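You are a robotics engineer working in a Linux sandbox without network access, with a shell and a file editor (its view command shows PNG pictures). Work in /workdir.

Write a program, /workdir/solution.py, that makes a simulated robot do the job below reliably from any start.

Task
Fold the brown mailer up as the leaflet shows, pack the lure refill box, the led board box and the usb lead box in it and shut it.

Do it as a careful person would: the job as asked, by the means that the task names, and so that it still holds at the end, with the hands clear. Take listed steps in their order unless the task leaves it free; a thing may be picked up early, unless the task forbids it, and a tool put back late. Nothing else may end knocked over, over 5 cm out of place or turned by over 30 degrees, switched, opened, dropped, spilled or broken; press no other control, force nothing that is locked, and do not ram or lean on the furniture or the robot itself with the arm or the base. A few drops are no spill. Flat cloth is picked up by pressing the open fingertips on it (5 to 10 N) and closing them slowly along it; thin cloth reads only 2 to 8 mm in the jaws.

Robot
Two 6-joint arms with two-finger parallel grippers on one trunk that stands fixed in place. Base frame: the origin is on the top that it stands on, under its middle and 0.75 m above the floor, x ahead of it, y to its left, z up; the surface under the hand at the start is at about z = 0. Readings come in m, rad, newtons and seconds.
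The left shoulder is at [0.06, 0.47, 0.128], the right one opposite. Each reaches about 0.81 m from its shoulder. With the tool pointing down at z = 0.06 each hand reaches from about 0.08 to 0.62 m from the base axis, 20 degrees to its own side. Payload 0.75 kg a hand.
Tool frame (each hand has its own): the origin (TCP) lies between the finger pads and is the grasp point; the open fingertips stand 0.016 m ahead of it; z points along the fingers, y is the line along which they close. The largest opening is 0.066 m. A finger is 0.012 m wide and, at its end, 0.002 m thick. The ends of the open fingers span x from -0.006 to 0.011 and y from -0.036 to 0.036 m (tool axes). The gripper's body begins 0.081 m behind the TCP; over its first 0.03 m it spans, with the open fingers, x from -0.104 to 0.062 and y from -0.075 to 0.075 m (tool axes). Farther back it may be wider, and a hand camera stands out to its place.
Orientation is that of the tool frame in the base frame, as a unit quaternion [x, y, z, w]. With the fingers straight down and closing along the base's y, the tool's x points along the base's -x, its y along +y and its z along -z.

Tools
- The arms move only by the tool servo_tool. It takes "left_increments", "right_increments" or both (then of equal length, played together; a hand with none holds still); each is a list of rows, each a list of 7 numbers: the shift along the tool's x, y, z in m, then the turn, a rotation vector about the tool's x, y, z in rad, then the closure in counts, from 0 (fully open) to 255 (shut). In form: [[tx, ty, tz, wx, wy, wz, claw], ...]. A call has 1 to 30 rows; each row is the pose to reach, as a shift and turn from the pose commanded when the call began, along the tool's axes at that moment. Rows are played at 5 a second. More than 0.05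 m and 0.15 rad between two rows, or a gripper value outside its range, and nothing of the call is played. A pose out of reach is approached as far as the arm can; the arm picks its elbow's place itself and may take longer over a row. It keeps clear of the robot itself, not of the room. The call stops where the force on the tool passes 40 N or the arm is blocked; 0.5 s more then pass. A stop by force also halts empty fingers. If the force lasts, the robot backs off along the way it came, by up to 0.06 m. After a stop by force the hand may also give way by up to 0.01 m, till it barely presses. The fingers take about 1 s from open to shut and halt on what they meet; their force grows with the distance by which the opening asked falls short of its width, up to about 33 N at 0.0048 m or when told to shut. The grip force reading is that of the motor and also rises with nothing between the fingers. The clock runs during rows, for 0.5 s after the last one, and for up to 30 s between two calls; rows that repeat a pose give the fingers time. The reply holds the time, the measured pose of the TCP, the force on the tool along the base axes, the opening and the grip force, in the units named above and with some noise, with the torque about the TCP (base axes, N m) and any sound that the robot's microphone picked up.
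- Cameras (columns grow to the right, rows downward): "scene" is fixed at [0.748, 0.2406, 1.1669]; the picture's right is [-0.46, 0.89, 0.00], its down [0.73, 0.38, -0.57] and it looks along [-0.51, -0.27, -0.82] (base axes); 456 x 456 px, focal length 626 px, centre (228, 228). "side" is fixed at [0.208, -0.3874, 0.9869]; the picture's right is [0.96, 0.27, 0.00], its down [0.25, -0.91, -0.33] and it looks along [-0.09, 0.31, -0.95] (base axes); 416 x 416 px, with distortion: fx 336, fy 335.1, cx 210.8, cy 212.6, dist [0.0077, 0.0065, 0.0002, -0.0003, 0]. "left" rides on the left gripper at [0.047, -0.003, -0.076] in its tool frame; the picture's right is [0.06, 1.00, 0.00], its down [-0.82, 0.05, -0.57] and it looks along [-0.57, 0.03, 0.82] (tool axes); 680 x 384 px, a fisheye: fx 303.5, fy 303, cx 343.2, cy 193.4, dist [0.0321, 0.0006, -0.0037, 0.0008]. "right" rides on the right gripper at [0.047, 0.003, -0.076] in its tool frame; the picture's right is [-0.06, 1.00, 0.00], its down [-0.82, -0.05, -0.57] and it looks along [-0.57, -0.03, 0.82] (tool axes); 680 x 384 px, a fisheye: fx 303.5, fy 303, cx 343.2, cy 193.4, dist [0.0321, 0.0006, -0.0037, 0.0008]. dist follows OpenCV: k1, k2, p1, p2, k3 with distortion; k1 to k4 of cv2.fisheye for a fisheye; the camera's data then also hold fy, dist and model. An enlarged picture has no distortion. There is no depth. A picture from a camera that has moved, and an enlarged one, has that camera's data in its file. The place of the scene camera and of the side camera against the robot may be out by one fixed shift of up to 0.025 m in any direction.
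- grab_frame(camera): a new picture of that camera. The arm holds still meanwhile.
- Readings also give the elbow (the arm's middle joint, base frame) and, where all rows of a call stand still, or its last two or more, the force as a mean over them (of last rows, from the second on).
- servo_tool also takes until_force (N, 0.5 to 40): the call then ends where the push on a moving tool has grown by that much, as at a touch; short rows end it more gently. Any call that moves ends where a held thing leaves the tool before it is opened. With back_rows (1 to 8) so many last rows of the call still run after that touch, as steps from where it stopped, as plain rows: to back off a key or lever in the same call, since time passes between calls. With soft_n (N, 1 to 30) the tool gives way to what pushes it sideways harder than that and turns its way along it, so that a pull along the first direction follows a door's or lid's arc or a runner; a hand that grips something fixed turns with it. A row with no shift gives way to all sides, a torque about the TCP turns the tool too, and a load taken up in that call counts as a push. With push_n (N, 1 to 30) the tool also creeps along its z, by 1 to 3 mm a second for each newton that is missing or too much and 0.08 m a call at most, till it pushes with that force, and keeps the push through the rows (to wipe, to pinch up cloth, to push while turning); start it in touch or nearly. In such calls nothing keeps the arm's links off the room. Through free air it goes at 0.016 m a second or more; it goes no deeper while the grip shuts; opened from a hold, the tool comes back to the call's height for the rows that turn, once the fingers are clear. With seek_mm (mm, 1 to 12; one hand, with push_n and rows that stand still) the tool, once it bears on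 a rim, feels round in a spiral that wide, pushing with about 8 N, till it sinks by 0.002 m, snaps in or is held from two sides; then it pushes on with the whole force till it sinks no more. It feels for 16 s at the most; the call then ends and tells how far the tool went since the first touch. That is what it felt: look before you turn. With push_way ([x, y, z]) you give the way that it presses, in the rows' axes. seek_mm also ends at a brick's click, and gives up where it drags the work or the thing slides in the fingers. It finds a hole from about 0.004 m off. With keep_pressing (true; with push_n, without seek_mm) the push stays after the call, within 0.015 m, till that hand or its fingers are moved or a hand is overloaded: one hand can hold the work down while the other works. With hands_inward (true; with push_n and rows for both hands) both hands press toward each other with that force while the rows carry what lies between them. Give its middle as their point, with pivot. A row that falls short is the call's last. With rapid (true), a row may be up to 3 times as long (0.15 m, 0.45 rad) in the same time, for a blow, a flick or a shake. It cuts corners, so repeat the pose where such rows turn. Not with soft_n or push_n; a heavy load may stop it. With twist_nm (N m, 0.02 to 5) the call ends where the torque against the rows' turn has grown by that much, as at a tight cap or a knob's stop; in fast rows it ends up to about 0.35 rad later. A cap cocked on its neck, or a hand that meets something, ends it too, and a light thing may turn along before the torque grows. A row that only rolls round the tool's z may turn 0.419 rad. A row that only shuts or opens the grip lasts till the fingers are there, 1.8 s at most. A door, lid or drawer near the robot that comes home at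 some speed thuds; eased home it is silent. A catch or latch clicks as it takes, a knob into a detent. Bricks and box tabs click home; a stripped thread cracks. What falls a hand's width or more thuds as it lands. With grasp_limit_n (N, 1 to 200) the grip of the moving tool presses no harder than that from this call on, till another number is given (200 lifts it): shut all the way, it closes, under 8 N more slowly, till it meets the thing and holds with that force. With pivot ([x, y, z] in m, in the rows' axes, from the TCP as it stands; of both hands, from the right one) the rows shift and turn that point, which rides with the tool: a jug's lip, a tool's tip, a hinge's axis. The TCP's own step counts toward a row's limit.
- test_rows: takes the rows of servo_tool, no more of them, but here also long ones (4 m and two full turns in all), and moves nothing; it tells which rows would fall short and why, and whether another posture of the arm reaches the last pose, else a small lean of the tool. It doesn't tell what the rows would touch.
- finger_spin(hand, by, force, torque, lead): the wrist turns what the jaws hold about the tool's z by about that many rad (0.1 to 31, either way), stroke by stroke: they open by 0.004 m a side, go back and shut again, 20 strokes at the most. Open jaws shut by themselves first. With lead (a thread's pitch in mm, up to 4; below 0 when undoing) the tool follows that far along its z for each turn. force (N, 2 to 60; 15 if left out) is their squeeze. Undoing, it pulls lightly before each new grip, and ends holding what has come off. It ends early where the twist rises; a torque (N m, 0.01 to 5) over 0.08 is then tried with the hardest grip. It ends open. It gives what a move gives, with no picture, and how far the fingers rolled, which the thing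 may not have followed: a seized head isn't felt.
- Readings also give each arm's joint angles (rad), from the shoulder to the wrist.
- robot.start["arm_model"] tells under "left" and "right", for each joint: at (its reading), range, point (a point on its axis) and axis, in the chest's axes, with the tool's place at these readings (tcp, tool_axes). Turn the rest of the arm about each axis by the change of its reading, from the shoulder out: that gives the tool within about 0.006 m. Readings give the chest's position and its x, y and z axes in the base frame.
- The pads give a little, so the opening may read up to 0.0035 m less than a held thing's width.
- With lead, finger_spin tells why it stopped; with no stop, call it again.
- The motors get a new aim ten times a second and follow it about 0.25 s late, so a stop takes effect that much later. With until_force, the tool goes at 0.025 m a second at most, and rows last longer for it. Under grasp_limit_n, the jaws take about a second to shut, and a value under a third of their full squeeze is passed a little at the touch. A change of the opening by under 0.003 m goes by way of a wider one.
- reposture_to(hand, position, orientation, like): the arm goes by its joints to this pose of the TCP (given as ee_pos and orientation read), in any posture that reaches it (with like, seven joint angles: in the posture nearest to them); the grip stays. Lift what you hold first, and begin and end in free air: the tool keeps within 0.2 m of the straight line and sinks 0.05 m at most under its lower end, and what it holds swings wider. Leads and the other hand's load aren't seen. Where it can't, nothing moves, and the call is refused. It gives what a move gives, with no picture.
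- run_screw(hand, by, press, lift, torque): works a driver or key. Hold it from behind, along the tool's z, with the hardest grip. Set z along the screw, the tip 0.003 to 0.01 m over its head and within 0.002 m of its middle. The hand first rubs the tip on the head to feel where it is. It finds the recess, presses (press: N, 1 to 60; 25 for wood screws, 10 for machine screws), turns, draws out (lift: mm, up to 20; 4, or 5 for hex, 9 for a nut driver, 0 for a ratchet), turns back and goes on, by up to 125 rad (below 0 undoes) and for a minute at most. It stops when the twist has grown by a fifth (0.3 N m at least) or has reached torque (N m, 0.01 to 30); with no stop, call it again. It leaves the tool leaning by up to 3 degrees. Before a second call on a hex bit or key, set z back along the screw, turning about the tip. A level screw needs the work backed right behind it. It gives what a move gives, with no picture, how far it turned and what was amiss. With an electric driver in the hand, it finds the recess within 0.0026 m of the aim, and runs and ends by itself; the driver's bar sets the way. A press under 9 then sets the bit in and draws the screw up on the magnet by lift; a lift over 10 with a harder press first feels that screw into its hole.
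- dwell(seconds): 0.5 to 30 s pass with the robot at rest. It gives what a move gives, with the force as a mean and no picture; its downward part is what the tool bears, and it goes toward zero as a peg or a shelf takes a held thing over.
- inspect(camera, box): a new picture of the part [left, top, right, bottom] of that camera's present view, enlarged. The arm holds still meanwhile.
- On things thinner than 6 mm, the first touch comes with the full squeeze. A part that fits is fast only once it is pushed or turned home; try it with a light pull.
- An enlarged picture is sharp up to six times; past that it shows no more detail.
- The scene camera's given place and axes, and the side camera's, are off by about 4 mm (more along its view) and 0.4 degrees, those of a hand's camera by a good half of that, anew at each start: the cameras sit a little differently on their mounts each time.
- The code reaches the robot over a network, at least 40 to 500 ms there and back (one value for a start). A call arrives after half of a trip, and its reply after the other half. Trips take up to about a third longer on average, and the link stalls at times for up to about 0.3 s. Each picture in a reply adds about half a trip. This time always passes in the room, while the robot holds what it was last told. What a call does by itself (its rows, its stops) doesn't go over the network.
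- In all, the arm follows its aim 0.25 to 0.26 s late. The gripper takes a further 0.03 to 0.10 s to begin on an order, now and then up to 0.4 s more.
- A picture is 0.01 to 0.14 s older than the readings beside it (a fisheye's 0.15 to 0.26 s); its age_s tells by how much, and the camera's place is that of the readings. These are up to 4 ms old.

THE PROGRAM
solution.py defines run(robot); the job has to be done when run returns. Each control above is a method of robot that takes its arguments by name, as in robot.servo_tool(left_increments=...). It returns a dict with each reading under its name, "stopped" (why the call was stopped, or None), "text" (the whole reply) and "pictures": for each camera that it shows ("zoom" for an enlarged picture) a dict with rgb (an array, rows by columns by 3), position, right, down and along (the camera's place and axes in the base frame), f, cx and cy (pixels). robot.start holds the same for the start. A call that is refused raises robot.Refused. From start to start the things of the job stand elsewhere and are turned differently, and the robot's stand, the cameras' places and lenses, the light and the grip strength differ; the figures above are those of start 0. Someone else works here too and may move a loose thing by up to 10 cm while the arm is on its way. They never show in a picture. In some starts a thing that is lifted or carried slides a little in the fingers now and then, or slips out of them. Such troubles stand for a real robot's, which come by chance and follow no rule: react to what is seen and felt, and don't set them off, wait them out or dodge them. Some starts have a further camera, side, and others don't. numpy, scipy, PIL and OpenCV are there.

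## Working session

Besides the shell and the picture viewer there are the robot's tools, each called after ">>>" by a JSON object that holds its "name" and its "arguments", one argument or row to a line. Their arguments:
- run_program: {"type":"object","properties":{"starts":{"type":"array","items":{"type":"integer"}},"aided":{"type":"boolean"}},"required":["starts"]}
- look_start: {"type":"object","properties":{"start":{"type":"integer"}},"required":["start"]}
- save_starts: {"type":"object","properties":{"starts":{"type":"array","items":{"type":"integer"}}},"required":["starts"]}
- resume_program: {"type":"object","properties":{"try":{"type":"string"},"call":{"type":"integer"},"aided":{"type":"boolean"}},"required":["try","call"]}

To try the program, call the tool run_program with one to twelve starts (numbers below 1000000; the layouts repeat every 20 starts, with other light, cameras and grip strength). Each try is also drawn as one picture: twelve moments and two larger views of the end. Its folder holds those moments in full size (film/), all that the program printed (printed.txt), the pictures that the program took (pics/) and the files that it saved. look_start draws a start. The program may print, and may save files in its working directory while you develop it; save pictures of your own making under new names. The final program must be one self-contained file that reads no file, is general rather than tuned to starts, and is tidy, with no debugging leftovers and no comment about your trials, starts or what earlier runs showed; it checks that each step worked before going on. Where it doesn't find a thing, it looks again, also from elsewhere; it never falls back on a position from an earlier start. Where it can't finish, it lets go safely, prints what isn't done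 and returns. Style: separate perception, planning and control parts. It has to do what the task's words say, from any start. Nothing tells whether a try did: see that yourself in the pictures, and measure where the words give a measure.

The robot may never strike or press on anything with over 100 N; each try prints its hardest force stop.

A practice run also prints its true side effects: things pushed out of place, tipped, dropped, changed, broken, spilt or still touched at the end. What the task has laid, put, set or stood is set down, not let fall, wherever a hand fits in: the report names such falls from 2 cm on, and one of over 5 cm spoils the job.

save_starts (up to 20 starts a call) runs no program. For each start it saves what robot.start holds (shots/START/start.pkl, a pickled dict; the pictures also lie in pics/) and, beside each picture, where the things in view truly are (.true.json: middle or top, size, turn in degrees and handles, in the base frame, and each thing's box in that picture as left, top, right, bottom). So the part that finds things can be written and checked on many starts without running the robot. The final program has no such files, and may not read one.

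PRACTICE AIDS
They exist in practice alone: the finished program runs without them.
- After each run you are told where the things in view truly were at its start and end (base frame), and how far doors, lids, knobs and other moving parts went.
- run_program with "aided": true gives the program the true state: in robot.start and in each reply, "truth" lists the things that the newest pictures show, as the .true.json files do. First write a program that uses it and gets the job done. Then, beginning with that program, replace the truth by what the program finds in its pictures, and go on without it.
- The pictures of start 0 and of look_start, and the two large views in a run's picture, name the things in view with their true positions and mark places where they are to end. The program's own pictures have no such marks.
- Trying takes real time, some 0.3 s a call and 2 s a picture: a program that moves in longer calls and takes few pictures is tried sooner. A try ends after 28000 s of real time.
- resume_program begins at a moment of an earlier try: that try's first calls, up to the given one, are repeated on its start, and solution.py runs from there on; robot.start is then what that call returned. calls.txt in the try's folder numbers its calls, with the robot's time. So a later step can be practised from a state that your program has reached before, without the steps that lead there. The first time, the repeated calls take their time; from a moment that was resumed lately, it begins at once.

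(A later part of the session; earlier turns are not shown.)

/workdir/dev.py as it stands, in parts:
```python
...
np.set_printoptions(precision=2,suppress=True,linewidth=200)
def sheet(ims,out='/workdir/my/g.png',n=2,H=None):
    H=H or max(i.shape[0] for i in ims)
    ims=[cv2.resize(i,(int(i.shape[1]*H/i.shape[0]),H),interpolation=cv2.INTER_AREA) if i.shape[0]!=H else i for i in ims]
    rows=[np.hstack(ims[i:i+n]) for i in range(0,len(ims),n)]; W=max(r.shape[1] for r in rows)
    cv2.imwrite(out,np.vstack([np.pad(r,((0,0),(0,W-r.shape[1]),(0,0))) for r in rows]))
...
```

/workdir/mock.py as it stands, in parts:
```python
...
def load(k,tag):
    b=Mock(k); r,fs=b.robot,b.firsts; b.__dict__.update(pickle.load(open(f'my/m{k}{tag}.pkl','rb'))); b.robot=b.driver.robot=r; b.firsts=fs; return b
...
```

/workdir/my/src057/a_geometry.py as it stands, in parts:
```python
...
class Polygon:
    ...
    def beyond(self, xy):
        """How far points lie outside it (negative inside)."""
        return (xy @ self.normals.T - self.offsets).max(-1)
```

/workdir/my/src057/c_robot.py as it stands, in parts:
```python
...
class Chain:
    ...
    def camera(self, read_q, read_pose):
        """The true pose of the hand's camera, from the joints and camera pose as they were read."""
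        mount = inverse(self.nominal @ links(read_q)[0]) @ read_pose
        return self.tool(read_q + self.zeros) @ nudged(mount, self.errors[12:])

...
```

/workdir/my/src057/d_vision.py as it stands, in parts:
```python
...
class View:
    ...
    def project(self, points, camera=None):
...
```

```bash
cd /workdir && sed -n 330,680p src/e_strokes.py
```

```text
        follow = Rotation.from_rotvec(scaled(ways.follow * share * rad(angle - start), hinge)).as_matrix()
        return follow @ pointing(ways.azimuth, ways.lean - ways.rise * max(share, 0) ** 2, ways.roll)

    def spot(pushed):
        return [np.interp(pushed.degrees(crease), list(spots), part) for part in zip(*spots.values())]

    fingers = np.array([turned(pushed)[..., 2] for pushed in way])
    facing = np.array([z @ pushed.way(name, Z) for z, pushed in zip(fingers, way)])
    outward = np.sign(spot(first)[1]) * shape.way(name, PANELS[name].axis)
    from_side = fingers[0] @ outward < -0.45 if len(names) > 1 else True
    apt = from_side & (facing.min(0) > (-0.45 if len(names) > 1 else -0.3)) & (facing[-1] > -0.25) & (fingers.max(0)[:, 2] < -0.2)
    ways, facing = ways[apt], facing[[0, -1]][:, apt]
    strokes = Strokes([*names, crease], ways, ways.lean / 200 + ways.follow / 4 + 0.5 * ramp(facing, 0.2, -0.45).sum(0), wait=wait)

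    def tips(pushed, gap=0.0):
        return turned(pushed), pushed.behind(names, turned(pushed), *spot(pushed), gap=gap)

    def add(leg, pushed, gap=0.0, back=0.0):
        R, tip = tips(pushed, gap)
        force = push * ramp(pushed.degrees(crease), angle - 30, angle) * pushed.way(name, Z)
        strokes.add(leg, pushed, R, tip - back * R[..., 2], 0, force=force, touching=not gap)

    if lifted:
        slip_under(strokes, shape, *tips(lifted), 24 * outward + 28 * Y)
        add("near", lifted)
    else:
        add("hover", shape, 9, 35)
        add("near", shape, 9)
    for pushed in way[1:]:
        add("fold", pushed)
    for pushed in way[-2::-1]:
        if pushed.folds[crease] > after.folds[crease]:
            add("back", pushed)
    add("back", after, 12)
    add("leave", after, 14, 35)
    return strokes


def rolls(shape, s, lifted=None):
    """Raise a side wall and roll its inner wall in: one finger pushes the inner wall round, the other backs the outer.

    The push comes close to the inner wall's root, so that the top strip's crease gives first and the strip caps the ears.
    """
    outer, top, inner, ears = ("outer", s), ("top", s), ("inner", s), [("front ear", s), ("back ear", s)]
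    first = lifted or shape
    start, bent = first.degrees(outer), first.degrees(top) + first.degrees(inner)
    ways = combinations(along=(-24, -12, 0, 12, 24), aside=(-30, -20, -10, 0, 10, 20, 30), flip=(-1, 1))
    strokes = Strokes([outer, top, inner, *ears], ways, np.abs(ways.aside) / 50 + np.abs(ways.along) / 100)

    def tips(raised, rolled, lean, reach, gap=0.0):
        strip = np.interp(rolled, (bent, max(bent + 1, 102)), (first.degrees(top), 90))
        now = shape.but({outer: raised, top: strip, inner: rolled - strip, **dict.fromkeys(ears if raised > 80 else (), 90)})
        R = leaning(s * X, lean, ways.aside, ways.flip)
        tip, outward = now.behind([inner], R, reach, ways.along, gap=gap), now.way(inner, s * X)
        return now, R, tip + scaled(np.maximum(tip_extent(R, Z) + 4 - tip[:, 2], 0) / max(outward[2], 0.3), outward)

    def add(leg, raised, rolled, lean, reach, opening=None, gap=0.0, back=0.0):
        now, R, tip = tips(raised, rolled, lean, reach, gap)
        if opening is None:
            opening = min((OUTER_X + 2.5 - np.median(s * tip[:, 0])) / np.cos(rad(lean)), OPEN)
        strokes.add(leg, now, R, tip - back * R[..., 2], opening, -ways.flip, touching=not gap)
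        return now, R

    reach = np.interp(start + bent, (35, 70), (42, 34))
    if lifted:
        slip_under(strokes, shape, *tips(start, bent, 46, reach)[1:], 32 * s * X)
        add("near", start, bent, 46, reach, 0)
    else:
        add("hover", start, bent, 46, reach, 0, gap=4, back=30)
        add("near", start, bent, 46, reach, 0, gap=4)
    for raised, opening in zip(np.linspace(start, 90, 6)[1:], (0, 0, 15, 40, 55)):
        add("raise", raised, bent + 6, 48 - raised / 12, 40 - raised / 5.5, opening)
    for rolled, opening in zip(np.linspace(bent + 6, max(bent + 12, 98), 4)[1:], (55, 50, None)):
        add("fold", 90, rolled, 42 - rolled / 12, 24, opening)
    add("fold", 90, 112, 24, 28)
    add("finish", 90, 130, 15, 36)
    add("finish", 90, 146, 7, 45)
    done = add("finish", 90, 159, 0, 51)[0].but({top: 90, inner: 90})
    middle = done.at(outer, 14, ways.along, (TOP_X - INNER_X) / -2)

    def clamp(leg, lean, opening, shift=NO_FORCE, **more):
        strokes.add(leg, done, leaning(s * X, lean, ways.aside, ways.flip), middle + shift, opening, **more)

    for leg, lean, push in (("clamp", 0, 0), ("latch", 3, 0), ("latch", -10, 10), ("latch", -3, 4)):
        clamp(leg, lean, 10, force=-push * Z, squeeze=10)
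    clamp("ease", 0, 15)
    clamp("open", 0, 30)
    clamp("open", 0, OPEN, 14 * s * X + 12 * Z)
    clamp("leave", 0, OPEN, 14 * s * X + 69 * Z)
    return strokes


def presses(shape, xs, ys, push=16.0, leans=(0, 16, 32, 46), turns=range(0, 360, 45), level=CARD, opening=0, leg="grip"):
    """Hold the mailer by pressing the fingertips on card that lies flat, or on top of a side wall."""
    ways = combinations(x=xs, y=ys, azimuth=range(0, 360, 30), lean=leans, roll=(0, 180) if opening else turns)
    ways = ways[(ways.lean > 0) | (ways.azimuth == 0) | bool(opening)]
    strokes = Strokes([(part, s) for part in SIDE_WALL for s in SIDES] * (level > CARD), ways, ways.lean / 80)
    R = pointing(ways.azimuth, ways.lean, ways.roll)
    tip = np.column_stack([ways.x, ways.y, level + tip_extent(R, Z)])
    strokes.add("hover", shape, R, tip + 12 * Z - 25 * R[..., 2], opening)
    strokes.add("near", shape, R, tip + 5 * Z, opening)
    strokes.add("set", shape, R, tip, opening, force=-push / 5 * Z)
    strokes.add(leg, shape, R, tip, opening, force=-push * Z)
    strokes.add("leave", shape, R, tip + 5 * Z, opening)
    strokes.add("leave", shape, R, tip + 12 * Z - 25 * R[..., 2], opening)
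    return strokes


def backstops(shape):
    """Keep the mailer from sliding back by standing the open fingertips against its back wall; one of them, if the hand is swung aside."""
    ways = combinations(x=(-24, 0, 24), lean=(44, 50, 56), swing=(-40, -20, 0, 20, 40), flip=(-1, 1))
    strokes = Strokes(["back"], ways, np.abs(ways.x) / 100 + np.abs(ways.swing) / 80 + 0.3 * (ways.swing != 0))
    R = spin(2, rad(ways.swing)) @ leaning(X, 0, -ways.lean, ways.flip)
    tips = shape.at("back", 45, ways.x, -CARD / 2) + scaled(tip_extent(R, Y), Y)
    for leg, gap, back in (("hover", 10, 30), ("near", 6, 0), ("grip", -1.5, 0), ("leave", 10, 30)):
        strokes.add(leg, shape, R, tips + gap * Y - back * R[..., 2], OPEN, -np.sign(ways.swing) * ways.flip)
    return strokes


def clasps(shape, name, angle, reaches, y, asides, wait, gives=0, upright=-90):
    """Fold a flap onto its panel: one finger pushes it round, the other goes behind the panel, and the jaws close on both.

    y tells where the fingertips are in the flat blank. The hand leans from the side toward the blank's end by one of the asides.
    reaches are the fingertip's first and last distance from the crease; the panel gives way by some millimetres at first.
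    A panel that stands at less than `upright` degrees is brought up to that between the jaws.
    """
    s, parent = name[1], PANELS[name].parent
    start, rest = shape.degrees(name), settled(angle)
    ways = combinations(aside=asides, swing=(0, 14, 28), flip=(-1, 1))
    strokes = Strokes([name, parent], ways, np.abs(ways.aside - asides[1]) / 80 + 0.6 * (ways.aside > 80) + ways.swing / 60, wait=wait)
    square = leaning(s * X, 90, -s * np.sign(y) * ways.aside, ways.flip)
    low, high = shape.degrees(parent), max(shape.degrees(parent), upright)

    def add(leg, folded, gap=0.0, back=0.0):
        now = shape.but({name: folded, parent: np.interp(folded, (45, 120), (low, high)) if leg == "fold" else (low + high) / 2 if leg == "back" else low})
        off = np.interp(folded, (30, 120, 160), (22, 6, -2)) + ways.swing * ramp(folded, 90, 0)
        R = shape.but({parent: high}).way(parent, square @ spin(0, ways.flip * rad(off)))
        reach = np.interp(folded, (30, 120), reaches)
        tip = now.behind([name], R, reach, -s * y, gap=gap) if folded < 125 else now.at(name, reach, -s * y, -CARD / 2)
        tip = tip + (leg == "fold") * gives * ramp(folded, 110, 30) * shape.way(parent, Z)
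        height = reach * np.sin(rad(folded)) + CARD
        opening = min(ramp(folded, 25, 60) * (height + 24 * ramp(folded, 140, 100) + gap), OPEN)
        strokes.add(leg, now, R, tip - back * R[..., 2], opening, -ways.flip, squeeze=1.5 * (folded > 125), touching=not gap)

    add("hover", start, 9, 40)
    add("near", start, 9)
    for folded in (15, 30, 45, 60, 80, 100, 120, 140):
        if folded > start + 5:
            add("fold", folded)
    add("fold", angle)
    for folded in (140, 120):
        add("back", folded)
    add("back", rest, 8)
    add("leave", rest, 10, 40)
    return strokes


def lid_angle(shape):
    """How far the lid has come down from upright, in degrees."""
    return shape.degrees("back") + shape.degrees("lid") - 90


def closes(shape, extra):
    """Bring the lid down with one fingertip, while the other bends the tuck flap and leads it in behind the front wall.

    The first fingertip then presses the lid home.
    """
    ways = combinations(along=(-30, 0, 30), aside=(-30, -15, 0, 15, 30), flip=(-1, 1))
    strokes = Strokes(["tuck", "lid", "front"], ways, np.abs(ways.aside) / 50 + np.abs(ways.along) / 100, wait=20, stride=7)
    first, bent, span = lid_angle(shape), shape.degrees("tuck"), 44

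    def add(leg, lid, tuck, lean, name, reach, opening, pushes=(0, 0), gap=0.0):
        now, R = shape.but({"lid": lid + 90 - shape.degrees("back"), "tuck": tuck}), leaning(-Y, lean, ways.aside, ways.flip)
        tip = now.at(name, reach, ways.along, -CARD / 2) + scaled(6 * np.abs(np.sin(rad(ways.aside))) + gap, Z)
        force = pushes[0] * now.way("lid", Z) + pushes[1] * now.way("tuck", Z)
        strokes.add(leg, now, R, tip, opening, ways.flip if name == "tuck" else -ways.flip, force)

    def lead(leg, lid, tuck, reach=33, **more):
        both_touch = lid - np.degrees(np.arccos((reach * np.sin(rad(tuck)) + CARD / 2) / span))
        add(leg, lid, tuck, max(both_touch, -12), "tuck", reach, span, **more)

    def press(leg, lid, lean, **more):
        add(leg, lid, 92, lean, "lid", 64, 60, **more)

    if first < TUCKED:
        lead("hover", first, bent, gap=45)
        lead("near", first, bent, gap=9)
        for lid, tuck, pushes in ((first + 8, 65, (0, 2)), (25, 88, (1, 3)), (36, 92, (2, 3)), (46, 104, (2, 4))):
            lead("fold", min(max(lid, first + 4), 52), max(tuck, bent + 15), pushes=pushes)
        for lid, tuck, reach in ((55, 117, 33), (64, 118, 32), (71, 114, 29)):
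            lead("fold", lid, tuck + extra, reach, pushes=(4, 6))
        press("fold", 73, 2, pushes=(3, 0))
    else:
        press("hover", first, -8, gap=35)
        press("near", first, -8, gap=6)
    for lid, lean, push in ((83, -6, 5), (91, -8, 10 + extra / 2)):
        if lid > first:
            press("fold", lid, lean, pushes=(push, 0))
    press("open", 90, -8, gap=4)
    press("leave", 90, -8, gap=50)
    return strokes


GRASPS = combinations(aside=range(14, 39, 3), flip=(-1, 1))


def picks(parcel, grasps):
    """Lift a small box by its long sides; laid out in that box's frame."""
    strokes = Strokes([], grasps, np.abs(grasps.aside - 20) / 20 + (grasps.flip < 0), grip=(15, 15))
    R, tips = leaning(X, 0, grasps.aside, grasps.flip), 5 * Z
    for leg, back, ahead in (("hover", 85, 32), ("near", 28, 0), ("set", 0, 0)):
        strokes.add(leg, None, R, tips + R @ vec(ahead, 0, -back), OPEN)
    for leg, back in (("grip", 0), ("leave", 85)):
        strokes.add(leg, None, R, tips - back * R[..., 2], parcel.size[0], squeeze=OPEN)
    return strokes


def stows(shape, parcel, level, grasps):
    """Set a small box down in the middle of the mailer, which is filled up to a level. The lid may give way a little."""
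    strokes = Strokes([], grasps, np.zeros(len(grasps)))
    R, tips = leaning(X, 0, grasps.aside, grasps.flip), vec(0, 4, level + 5)
    shape, above = shape.but({"lid": 83 - shape.degrees("back")}), WALL + 28 - level
    for leg, height in (("hover", above), ("near", 10), ("set", -1.5)):
        strokes.add(leg, shape, R, tips + height * Z, parcel.size[0], squeeze=OPEN)
    for leg, height in (("open", 0), ("leave", above)):
        strokes.add(leg, shape, R, tips + height * Z, OPEN)
    return strokes


# ---- Which arm plays which stroke, and where the mailer has to stand for it ----

class Choice(namedtuple("Choice", "cost side strokes index joints")):
    def keys(self, place, *legs):
        return self.strokes.keys(self.index, place, *legs)


Plan = namedtuple("Plan", "cost work hold")


def comfort(q):
    """The cost of playing each row of postures; infinite where the arm cannot."""
    room = joint_room(q).min(-1)
    smooth = np.abs(np.diff(q, axis=-2)).max((-1, -2), initial=0) < 1.3
    cramped = ramp(q[..., 2].max(-1), 2.2, 2.6)
    return np.where((room > 0) & smooth, 2 * ramp(room, 0.45, 0) ** 2 + ramp(q[..., 4].min(-1), 0.8, 0.2) + 1.5 * cramped, np.inf)


class Step:
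    """The strokes that would do one step, and the holds of which the other hand has to take one."""

    def __init__(self, strokes, holds=None, sides=tuple(SHOULDERS)):
        self.strokes, self.holds, self.sides = strokes, holds, sides
        self.held = len(list(itertools.takewhile(lambda phase: phase.leg != "finish", strokes.phases)))
        self.swept = strokes.swept()
        first = strokes.phases[0].shape.frames
        moves = [any(np.abs(phase.shape.frames[name] - first[name]).max() > 0.01 for phase in strokes.phases) for name in NAMES]
        self.moving = self.swept[0][np.array(moves if any(moves) else strokes.touches)[self.swept[1]] & (self.swept[0][:, 2] > 0)]
        if holds and any(phase.leg == "rock" for phase in holds.phases):
            points = holds.shape_after("rock").cloud[0]
            self.moving = np.vstack([self.moving, points[points[:, 2] > 0]])
        while_held = strokes.swept(self.held)
        self.hold_clears = functools.cache(lambda index: holds.above_table[index] and holds.clears(index, while_held))

    def pairings(self):
        """The holding hand's phases, each with those of the working hand that go with it."""
        legs = [phase.leg for phase in self.strokes.phases[:self.held]]
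        meanwhile = {"rock": ("hover", "near"), "down": ("near",)}
        last = self.holds.holding[0]
        return [(last, np.array(legs) != "")] + [(i, np.isin(legs, meanwhile[phase.leg]))
                                                 for i, phase in enumerate(self.holds.phases[:last]) if phase.leg in meanwhile]

    def varied(self, rng, amount):
        """The same with the costs shuffled a little, so that what has failed isn't simply repeated."""
        for strokes in filter(None, (self.strokes, self.holds)):
            strokes.costs = strokes.costs + amount * (rng.random(len(strokes.ways)) - 0.3)
        return self

    @staticmethod
    def playable(strokes, chain, place):
        indices = np.flatnonzero(strokes.above_table)
        q = chain.joints(place @ strokes.tools[indices])
        costs = comfort(q) + strokes.costs[indices]
        for i in np.argsort(costs)[:np.isfinite(costs).sum()]:
            yield Choice(costs[i], chain.side, strokes, indices[i], q[i])

    def room_left(self, room, places):
        """How far the moving card stays from the fixed things, and the fingertips from the table's rim."""
        tips = self.strokes.tools[0] @ vec(0, 0, TIP, 1)
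        spots = np.vstack([PANELS["floor"].outline, tips[tips[:, 2] < 12, :2]])
        return np.minimum(room.card_gap(places, self.moving), room.support(places, spots) + 20)

    def choose(self, chains, room, place, margin=0):
        """The best stroke and arm for it with the mailer at this place, and a hold that keeps out of its way."""
        def free(choice):
            return room.arm_gap(chains[choice.side], choice.joints, choice.strokes.openings, coarse=True).min() > 10 + margin

        if self.room_left(room, place[None])[0] < -3:
            return None
        options = heapq.merge(*(self.playable(self.strokes, chains[side], place) for side in self.sides), key=lambda c: c.cost)
        grips, best = {}, None
        for work in itertools.islice((c for c in options if self.strokes.sound(c.index) and free(c)), 10):
            if self.holds is None:
                return Plan(work.cost, work, None)
            if best and work.cost > best.work.cost + 0.3:
                break
            other = OTHER[work.side]
            if other not in grips:
                grips[other] = (c for c in self.playable(self.holds, chains[other], place) if self.hold_clears(c.index) and free(c))
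            grips[other], holds = itertools.tee(grips[other])
            body = Body(chains[work.side], work.joints[:self.held], self.strokes.openings[:self.held])
            for hold in itertools.islice(holds, 120):
                if best and work.cost + hold.cost > best.cost:
                    break
                if all(body.gaps(Body(chains[other], hold.joints[[i]], self.holds.openings[i]))[meanwhile].min() > 26 + margin
                       for i, meanwhile in self.pairings):
                    best = Plan(work.cost + hold.cost, work, hold)
        return best

    def promise(self, chains, places):
        """For many places at once, about what the step would cost there if only the arms' reach counted."""
        def least(strokes, good, phases):
            if strokes is None:
                return dict.fromkeys(chains, 0)
            order = np.random.default_rng(0).permutation(np.flatnonzero(strokes.above_table))
            picked = list(itertools.islice(filter(good, order), 30))
            tools = strokes.tools[picked][:, phases]
            return {side: np.concatenate([
                (comfort(chain.joints(part[:, None, None] @ tools)[..., None, :]).max(-1) + strokes.costs[picked]).min(-1, initial=np.inf)
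                for part in np.array_split(places, len(places) // 200 + 1)]) for side, chain in chains.items()}

        last = max(i for i, phase in enumerate(self.strokes.phases) if phase.leg in ("fold", "finish", "set"))
        works, holds = least(self.strokes, self.strokes.sound, [1, (1 + last) // 2, last]), least(self.holds, self.hold_clears, [2])
        return np.min([works[side] + holds[OTHER[side]] for side in self.sides], 0)


class Stowing(Step):
    """A step for the arm that has to fetch a box first, for which it needs room beside the mailer."""

    def __init__(self, strokes, side, source):
        super().__init__(strokes, sides=[side])
        self.source = source

    def room_left(self, room, places):
        spots = (np.linalg.inv(places) @ self.source)[:, :2, 3]
        needed = np.where(self.swept[0][::5, 2] > WALL + 10, 150, 75)
        return (cdist(spots, self.swept[0][::5, :2]) - needed).min(1)
```

```bash
cd /workdir && cat my/fm3.py my/vs.py; cat harness.py | head -150; cat mkdev.py
```

```text
import sys; sys.path.insert(0,'/workdir')
from exp import *
P=builtins.print
def probe(b,st):
    S=st.strokes; n=len(S.ways); idx=np.random.default_rng(0).permutation(n)[:300]
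    r=[n,'table',S.above_table.sum(),'sound',sum(bool(S.sound(i)) for i in idx),'/',len(idx)]
    if st.holds: h=np.random.default_rng(0).permutation(len(st.holds.ways))[:300]; r+=['holds',sum(bool(st.hold_clears(i)) for i in h),'/',len(h)]
    p=st.choose(b.chains,b.room,b.mailer.place); return r+[p and round(p.cost,2)]
if __name__=='__main__':
  b,_=pickle.load(open('runs/052_start0/st/214.pkl','rb'))
  for ch in ({},{'back':90},{('back ear',-1):-10},{'front':80},{'back':85,'front':80}):
    P(ch,*probe(b,folding_ear(b.shape.but(ch),0,('back ear',-1))))
  b,_=pickle.load(open('runs/052_start2/st/279.pkl','rb')); P(believed(b.mailer))
  for ch in ({},{('wing',-1):0}):
    P(ch,*probe(b,folding_ear(b.shape.but(ch),0,('front ear',-1))))
"""vs.py run:n  -> sheet with fit (top) and truth-angles fit (bottom)"""
import sys; sys.path.insert(0,'/workdir')
from exp import *
import glob
P=builtins.print
r,n=sys.argv[1].split(':'); V,m,s0,res,tr=pickle.load(open(glob.glob(f'/workdir/runs/{r}')[0]+f'/o{n}.pkl','rb'))
P('exp',believed(m)); P('bef',believed(s0)); P('res',believed(res))
s=dev.measure(V,m,s0); P('now',believed(s.mailer),s.share)
a=[overlay(v,s.mailer) for v in V]
t=m.folded({c:rad(tr[tname(c)]['now']) for c in CREASES if tname(c) in tr}); s=dev.measure(V,t,t); P('tru',believed(t)); P('fit',believed(s.mailer),s.share)
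sheet(a+[overlay(v,s.mailer) for v in V],n=len(V),H=384)
"""dev harness: from harness import *; b=begin(robot[,run,n]); mark(b,name)"""
import os
os.environ.setdefault('OMP_NUM_THREADS','1')
from dev import *
import dev,builtins,time,traceback
def log(*a):
    with open('out.txt','a') as f: builtins.print(*a,file=f)
dev.print=log
def short(n): return ''.join(w[0] for w in n.split()).upper()
def self_heard(r): return {k:v for k,v in r.items() if 'sound' in k or 'hear' in k or 'micro' in k}
class Spy:
    def __init__(s,robot,n=0):
        s.robot=robot; s.start=robot.start; s.Refused=robot.Refused; s.n=n; s.truth={}; s.see(robot.start); s.t=robot.start.get('time',0); s.verbose=True; s.until=s.t+1500; s.real=time.time()+3600
    def see(s,r):
        for t in s.truth.values(): t['old']=True
        for t in r.get('truth',[]): s.truth[t['name'].replace('brown mailer ','')]=dict(t,n=s.n)
    def __getattr__(s,name):
        def f(**k):
            if s.t>s.until or time.time()>s.real: raise KeyError('dev: budget used up')
            s.n+=1; r=s.last=getattr(s.robot,name)(**k); s.see(r); s.t=r.get('time',s.t)
            if name=='reposture_to': log('   anchor',s.n,k['hand'],(vec(*r[k['hand']+'_ee_pos'])-k['position'])*1000)
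            if name in('servo_tool','dwell'):
                s.moved=r
                ex=[l for l in r['text'].split('\n') if not l.startswith(('time','left_','right_','chest','left joints','right joints','stops so far'))]
                if self_heard(r): log('   HEARD',s.n,self_heard(r))
                if ex: log('   TEXT',s.n,[e[:170] for e in ex])
            return r
        return f
    def angles(s):
        if 'brown mailer' not in s.truth: return ''
        m=s.truth['brown mailer']
        return '| '+' '.join(f"{short(n)}={t['now']:.0f}{'?' if t.get('n',0)<s.n-3 else ''}" for n,t in sorted(s.truth.items()) if 'now' in t and abs(t['now'])>1.5)+f" | {[round(1000*c) for c in m['centre']]} {m['yaw']:.0f} t{m['tilt']}"
def mark(b,name):
    r=b.robot; b.robot=b.driver.robot=None
    os.makedirs('st',exist_ok=True); pickle.dump((b,r.truth),open(f'st/{r.n}.pkl','wb')); b.robot=b.driver.robot=r
    log(f'== {name} call {r.n} t={r.t:.0f} cpu={time.process_time():.0f} @{time.strftime("%H:%M:%S")}',r.angles())
def begin(robot,run=None,n=0,cls=None):
    r=Spy(robot,n)
    if run is None: return (cls or Bench)(r)
    b,tr=pickle.load(open(glob.glob(f'/workdir/runs/{run}*/st/{n}.pkl')[0],'rb')); r.truth={**tr,**r.truth}
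    b.robot=b.driver.robot=r
    if cls: b.__class__=cls
    for a in b.arms.values():
        a.__dict__.setdefault('boldness',1.0); a.__dict__.setdefault('adrift',False)
    b.__dict__.setdefault('slips',{})
    return b
def keep(b,v,name,m=None,k=1):
    cv2.imwrite(name+'.png',overlay(v,m,k) if m else v.rgb[:,:,::-1].astype(np.uint8)); pickle.dump((v,b.mailer,dict(b.robot.truth)),open(name+'.pkl','wb'))
def snap(b,name,cam='scene',at=(0,20,40),r=190):
    v=b.shoot(cam,apply(b.mailer.place,at),r); keep(b,v,name); return v
def show(b,side,tag='',finger=0):
    a=b.arms[side]; M=b.mailer.place; T=a.tool
    log(f'[{b.robot.n}] {tag} {side[0]} tip',apply(inverse(M)@T,(0,finger*a.opening/2,TIP)).round(1),'err',(M[:3,:3].T@(T[:3,3]-a.chain.tool(a.wanted)[:3,3])).round(1),'F',(M[:3,:3].T@a.force).round(0),'op',round(a.opening,1))
def plan(b,strokes,holds=None):
    t=time.process_time(); strokes=list(strokes); holds=list(holds) if holds else None
    r=choose(strokes,holds,b.chains,b.room,b.mailer.place)
    if r is None: log('NO PLAN',[len(reachable(strokes,c,b.mailer.place)) for c in b.chains.values()],sum(bool(s.sound) for s in strokes)); raise Trouble('no plan')
    for c in r:
        if c: log('  plan',c.side,round(c.cost,2),c.stroke.notes,round(time.process_time()-t,1))
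    return r
def stepwise(b,c,cuts,tag='',finger=0,stride=10.):
    keys=c.stroke.placed(b.mailer.place); b.travel(c.side,c.joints[0],keys[0].opening); i=1
    for j in list(cuts)+[len(keys)]:
        ok=b.driver.follow(c.side,keys[i:j],stride); show(b,c.side,f'{tag}{j-1}',finger); i=j
        if not ok: return False
    return True
LONG={'front':'front wall','back':'back wall','lid':'lid','tuck':'tuck flap','front ear':'front ear','back ear':'back ear','wing':'lid wing','outer':'outer wall','top':'wall top','inner':'inner wall'}
def tname(n): return LONG[n] if isinstance(n,str) else ('left ','right ')[n[1]>0]+LONG[n[0]]
def true_folds(b):
    for c in b.fixed: b.robot.grab_frame(camera=c)
    b.mailer=b.mailer.folded({n:rad(b.robot.truth[tname(n)]['now']) for n in CREASES if tname(n) in b.robot.truth}); log('  truth',b.robot.angles())
import time,sys
open('/workdir/solution.py','w').write(f'''import sys; sys.path.insert(0,'/workdir')
from exp import *
@guarded
def run(robot):
    b=begin(robot,cls=Dev); b.robot.real={int(time.time())+int(sys.argv[1])*60}
    b.patience={{('lift','front'):6,'pry up':12,('lift','back'):5,'roll':4,'fold':5,'seat':5,'close':4}}; b.robot.until=2500
    b.snaps=set(); dev.Job=lambda robot: b
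    dev.run(b.robot); b.snap(); mark(b,'END '+believed(b.mailer))
''')
```

```bash
cd /workdir && cat exp.py; ls shots | tr '\n' ' '; cat > my/tb.py <<'E'
import sys; sys.path.insert(0,'/workdir')
from exp import *
P=builtins.print
ims=[]
for s in (21,26,27,29,30,32,33,34,35,37):
    fs=sorted(glob.glob(f'runs/057_start{s}/st/*.pkl'),key=lambda f:int(os.path.basename(f)[:-4]))
    b,_=pickle.load(open(fs[0],'rb'))
    v=b.firsts['scene']; cam=b.calibration.camera(v)
    xs=np.arange(600,-100,-2.5); ys=np.arange(550,-550,-2.5)
    G=np.stack(np.meshgrid(xs,ys,indexing='ij'),-1); G=np.concatenate([G,0*G[...,:1]],-1)
    px=v.project(G.reshape(-1,3),cam).reshape(len(xs),len(ys),2).astype(np.float32)
    im=cv2.remap(v.rgb.astype(np.uint8),px[...,0],px[...,1],cv2.INTER_LINEAR)[:,:,::-1].copy()
    d=b.room.table.beyond(G[...,:2].reshape(-1,2)).reshape(len(xs),len(ys))
    im[np.abs(d)<1.5]=(0,0,255); im[np.abs(d+40)<1.2]=(0,255,255)
    for x in (300,400,500): im[int((600-x)/2.5),::6]=(255,0,0)
    cv2.putText(im,str(s),(5,20),0,0.7,(0,255,0),2); ims.append(im)
while len(ims)%3: ims.append(0*ims[0])
cv2.imwrite('my/g.png',np.vstack([np.hstack(ims[i:i+3]) for i in range(0,len(ims),3)]))
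E
python3 my/tb.py
```

```text
from harness import *
def notes(c): w=c.strokes.ways; return c.side[0].upper()+':'+','.join(f'{n[:3]}={w[n][c.index]:g}' for n in w.dtype.names)
def _gs(v):
    d=dict(v.__dict__); d['rgb']=d['rgb'].astype(np.uint8)
    for k in('light','brown','green'): d.pop(k,None)
    return d
def _ss(v,d):
    v.__dict__.update(d); v.rgb=v.rgb.astype(np.float32); s=cv2.GaussianBlur(v.rgb,(0,0),0.8)+8
    v.light=np.log(s.mean(2)); v.brown=np.log(s[...,0]/s[...,2]); v.green=np.log(s[...,1]/np.sqrt(s[...,0]*s[...,2]))
View.__getstate__=_gs; View.__setstate__=_ss
def _gr(r): d=dict(r.__dict__); d.pop('fields',None); return d
Room.__getstate__=_gr
_measure=dev.measure; LAST={}
def spy_measure(V,m,s0,firm=()):
    s=_measure(V,m,s0,firm); LAST.update(V=V,m=m,s0=s0,s=s); return s
dev.measure=spy_measure
def believed(m): return ' '.join(f'{short(tname(c))}={np.degrees(a):.0f}' for c,a in m.folds.items() if a and c!='tipped')+' TIPPED'*bool(m.folds.get('tipped'))
class Dev(Job):
    loud={'clamp','latch','fold','finish','grip','rock','down','raise','lead','shift'}; snaps=False; current=('',); split=()
    def report(b,tag,m0,creases=()):
        tr=b.robot.truth; n=b.robot.n; s=LAST['s']
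        pickle.dump((LAST['V'],LAST['m'],LAST['s0'],s.mailer,dict(tr)),open(f'o{n}.pkl','wb'))
        bad=[f"{short(tname(c))}={np.degrees(s.mailer.folds[c]):.0f}/{tr[tname(c)]['now']:.0f}" for c in CREASES if tr.get(tname(c),{}).get('n',0)>n-len(LAST['V']) and abs(np.degrees(s.mailer.folds[c])-tr[tname(c)]['now'])>4]
        log(f'  [{n}] {tag} sh{s.share:.2f} mv',xyt(inverse(m0.place)@s.mailer.place),*(['BAD',*bad] if bad else []),*[f'{short(tname(c))}~{d:.0f}' for c,d in s.doubts.items() if d>12 or c in creases][:4],*[k[0]+str(v.round().astype(int).tolist()).replace(' ','') for k,v in s.slips.items() if np.abs(v).max()>3])
    def observe(b,*names):
        m=b.mailer
        try: Job.observe(b,*names)
        finally: b.report('seen',m,names)
    def glance(b,src,*names):
        m=b.mailer; s=Job.glance(b,src,*names); b.report('glance'+'' if s else 'NO',m,names); return s
    def prepare(b,moves):
        t=time.process_time(); mv,p=Job.prepare(b,moves); b.current=mv.name
        log(' plan',mv.name,round(p.cost,2),*[notes(c) for c in p[1:] if c],f'{time.process_time()-t:.0f}s'); return mv,p
    def slide(b,grip,places):
        log(' slide',notes(grip),xyt(places[0]),'->',xyt(places[-1]),len(places)); Job.slide(b,grip,places)
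    def travel(b,goals,*a):
        r=Job.travel(b,goals,*a)
        if not r: log('  no travel',list(goals),a)
        return r
    def play(b,c,*legs,**o):
        n=b.robot.n
        if b.current[0] in b.split and legs==('fold',):
            ks=c.keys(b.mailer.place,'fold')
            for i in range(0,len(ks)-2,2):
                if not b.driver.follow(c.side,ks[i:i+2],9): log('   split stopped'); return False
                show(b,c.side,f'part{i}'); b.snap()
            r=b.driver.follow(c.side,ks[i+2:],**o)
        else: r=Job.play(b,c,*legs,**o)
        if b.robot.n==n: return r
        if not r or set(legs)&b.loud: show(b,c.side,'+'.join(legs)+('' if r else ' STOPPED'))
        if b.snaps and b.snaps&set(legs): b.snap()
        if {'clamp','latch','ease'}&set(legs): b.robot.grab_frame(camera=OTHER[c.side]); log('    g',b.robot.moved.get(c.side+'_gripper_force'),b.robot.angles())
        return r
    def snap(b,cam='scene'):
        v=b.shoot(cam,apply(b.mailer.place,[(x,y,z) for x in(-150,150) for y in(-80,80) for z in (0,120)])); cv2.imwrite(f'f{b.robot.n}.png',v.rgb[:,:,::-1].astype(np.uint8)); log('    snap',b.robot.n,b.robot.angles())
    def carry_out(b,moves):
        mv=Job.carry_out(b,moves); b.done=getattr(b,'done',[])+[mv.name]; mark(b,believed(b.mailer))
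        if b.done.count(mv.name)>=b.patience.get(mv.name,b.patience.get(mv.name[0],4)): b.stuck=mv.name
        return mv
    patience={('lift','front'):6,'roll':2}; stuck=None
    def work_off(b,due):
        def d(shape):
            m=due(shape)
            if any(x.name==b.stuck for x in m): raise KeyError('dev: stuck')
            return m
        return Job.work_off(b,d)
    def pack(b,p): Job.pack(b,p); mark(b,p.name)
    def search(b,views,finder,what):
        def f(V):
            t=time.process_time(); r=finder(V); log('  find',what,len(V),round(r.score,2),xyt(r.place),f'{time.process_time()-t:.0f}s'); return r
        return Job.search(b,views,f,what)
    def tp(b,parcel):
        t=b.robot.truth.get(parcel.name); return t and (vec(*t['centre'])*1000).round(1).tolist()+[round(t['yaw']),'age',b.robot.n-t['n']]
    def locate(b,parcel,near):
        n=b.robot.n; r=Job.locate(b,parcel,near); log('  locate',parcel.name,xyt(r),r[2,3].round(1),'calls',b.robot.n-n,'true',b.tp(parcel)); return r
    def fetch(b,parcel,pick,planned):
        r=Job.fetch(b,parcel,pick,planned); log(f'  [{b.robot.n}] fetch',notes(pick),None if r is None else xyt(r),'op',round(b.arms[pick.side].opening,1),'true',b.tp(parcel)); return r
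    def shows(b,side,parcel,near):
        v=b.shoot(side); f=find_parcel([v],parcel,near,32,b.support); pickle.dump((v,near,b.level,b.mailer),open(f'p{b.robot.n}.pkl','wb'))
        log('  shows',round(f.score,2),xyt(inverse(near)@f.place),'true',b.tp(parcel)); return f.score > 0.7 * SPOTTED and b.is_inside(f.place)
    def set_down(b,side,down,opened):
        b.driver.follow(side, down, 8, hold=1); show(b,side,'down')
        b.arms[side].loaded = False
        b.driver.follow(side, opened, 14); b.snap()
    def key(b): return '/workdir/my/cal/%s.pkl'%'_'.join(f'{v:.0f}' for v in b.firsts['scene'].read_pose[:3,3])
    def store(b): pickle.dump((b.calibration,b.room,b.mailer,{s:(a.bias,a.friction) for s,a in b.arms.items()}),open(b.key(),'wb'))
    def survey(b):
        if not os.path.exists(b.key()): Job.survey(b); mark(b,'cal'); return b.store()
        for side,arm in b.arms.items(): b.driver.swing(side,[np.append(arm.q[0],RAISED[1:])],OPEN)
        b.calibration,b.room,b.mailer,S=pickle.load(open(b.key(),'rb')); b.seen=b.mailer
        for s,a in b.arms.items(): a.chain=Chain(s,b.calibration.errors[s]); a.bias,a.friction=S[s]
    def calibrate(b):
        r=Job.calibrate(b); log('  calibrated',r,xyt(b.mailer.place),[b.calibration.count(s) for s in b.calibration.errors]); return r
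def resume(robot,run,n): return begin(robot,run,n,Dev)
def guarded(f):
    def run(robot):
        try: f(robot)
        except Exception: log(traceback.format_exc()[-1200:])
    return run

def attempt(f,*a):
    try: f(*a); return True
    except KeyError: raise
    except Exception as e: log('FAILED',repr(e) if isinstance(e,Trouble) else traceback.format_exc()[-900:])
def bare_tuck(shape,tries):
    st=_ft(shape,tries); return Step(st.strokes,presses(shape,(-150,-125,125,150),(-20,0),16,opening=52))
_ft=dev.folding_tuck
def only_walls(b): return lambda sh:[m for m in b.agenda.walls(sh) if m.name[0] in('lift','overfold')]
def late(b,parcels=PARCELS):
    for p in parcels:
        attempt(b.pack,p); mark(b,p.name)
    attempt(b.shut)
    b.robot.dwell(seconds=10); b.snap(); mark(b,'END '+believed(b.mailer))
0 1 10 11 12 13 14 15 16 17 18 19 2 3 4 5 6 7 8 9 
```

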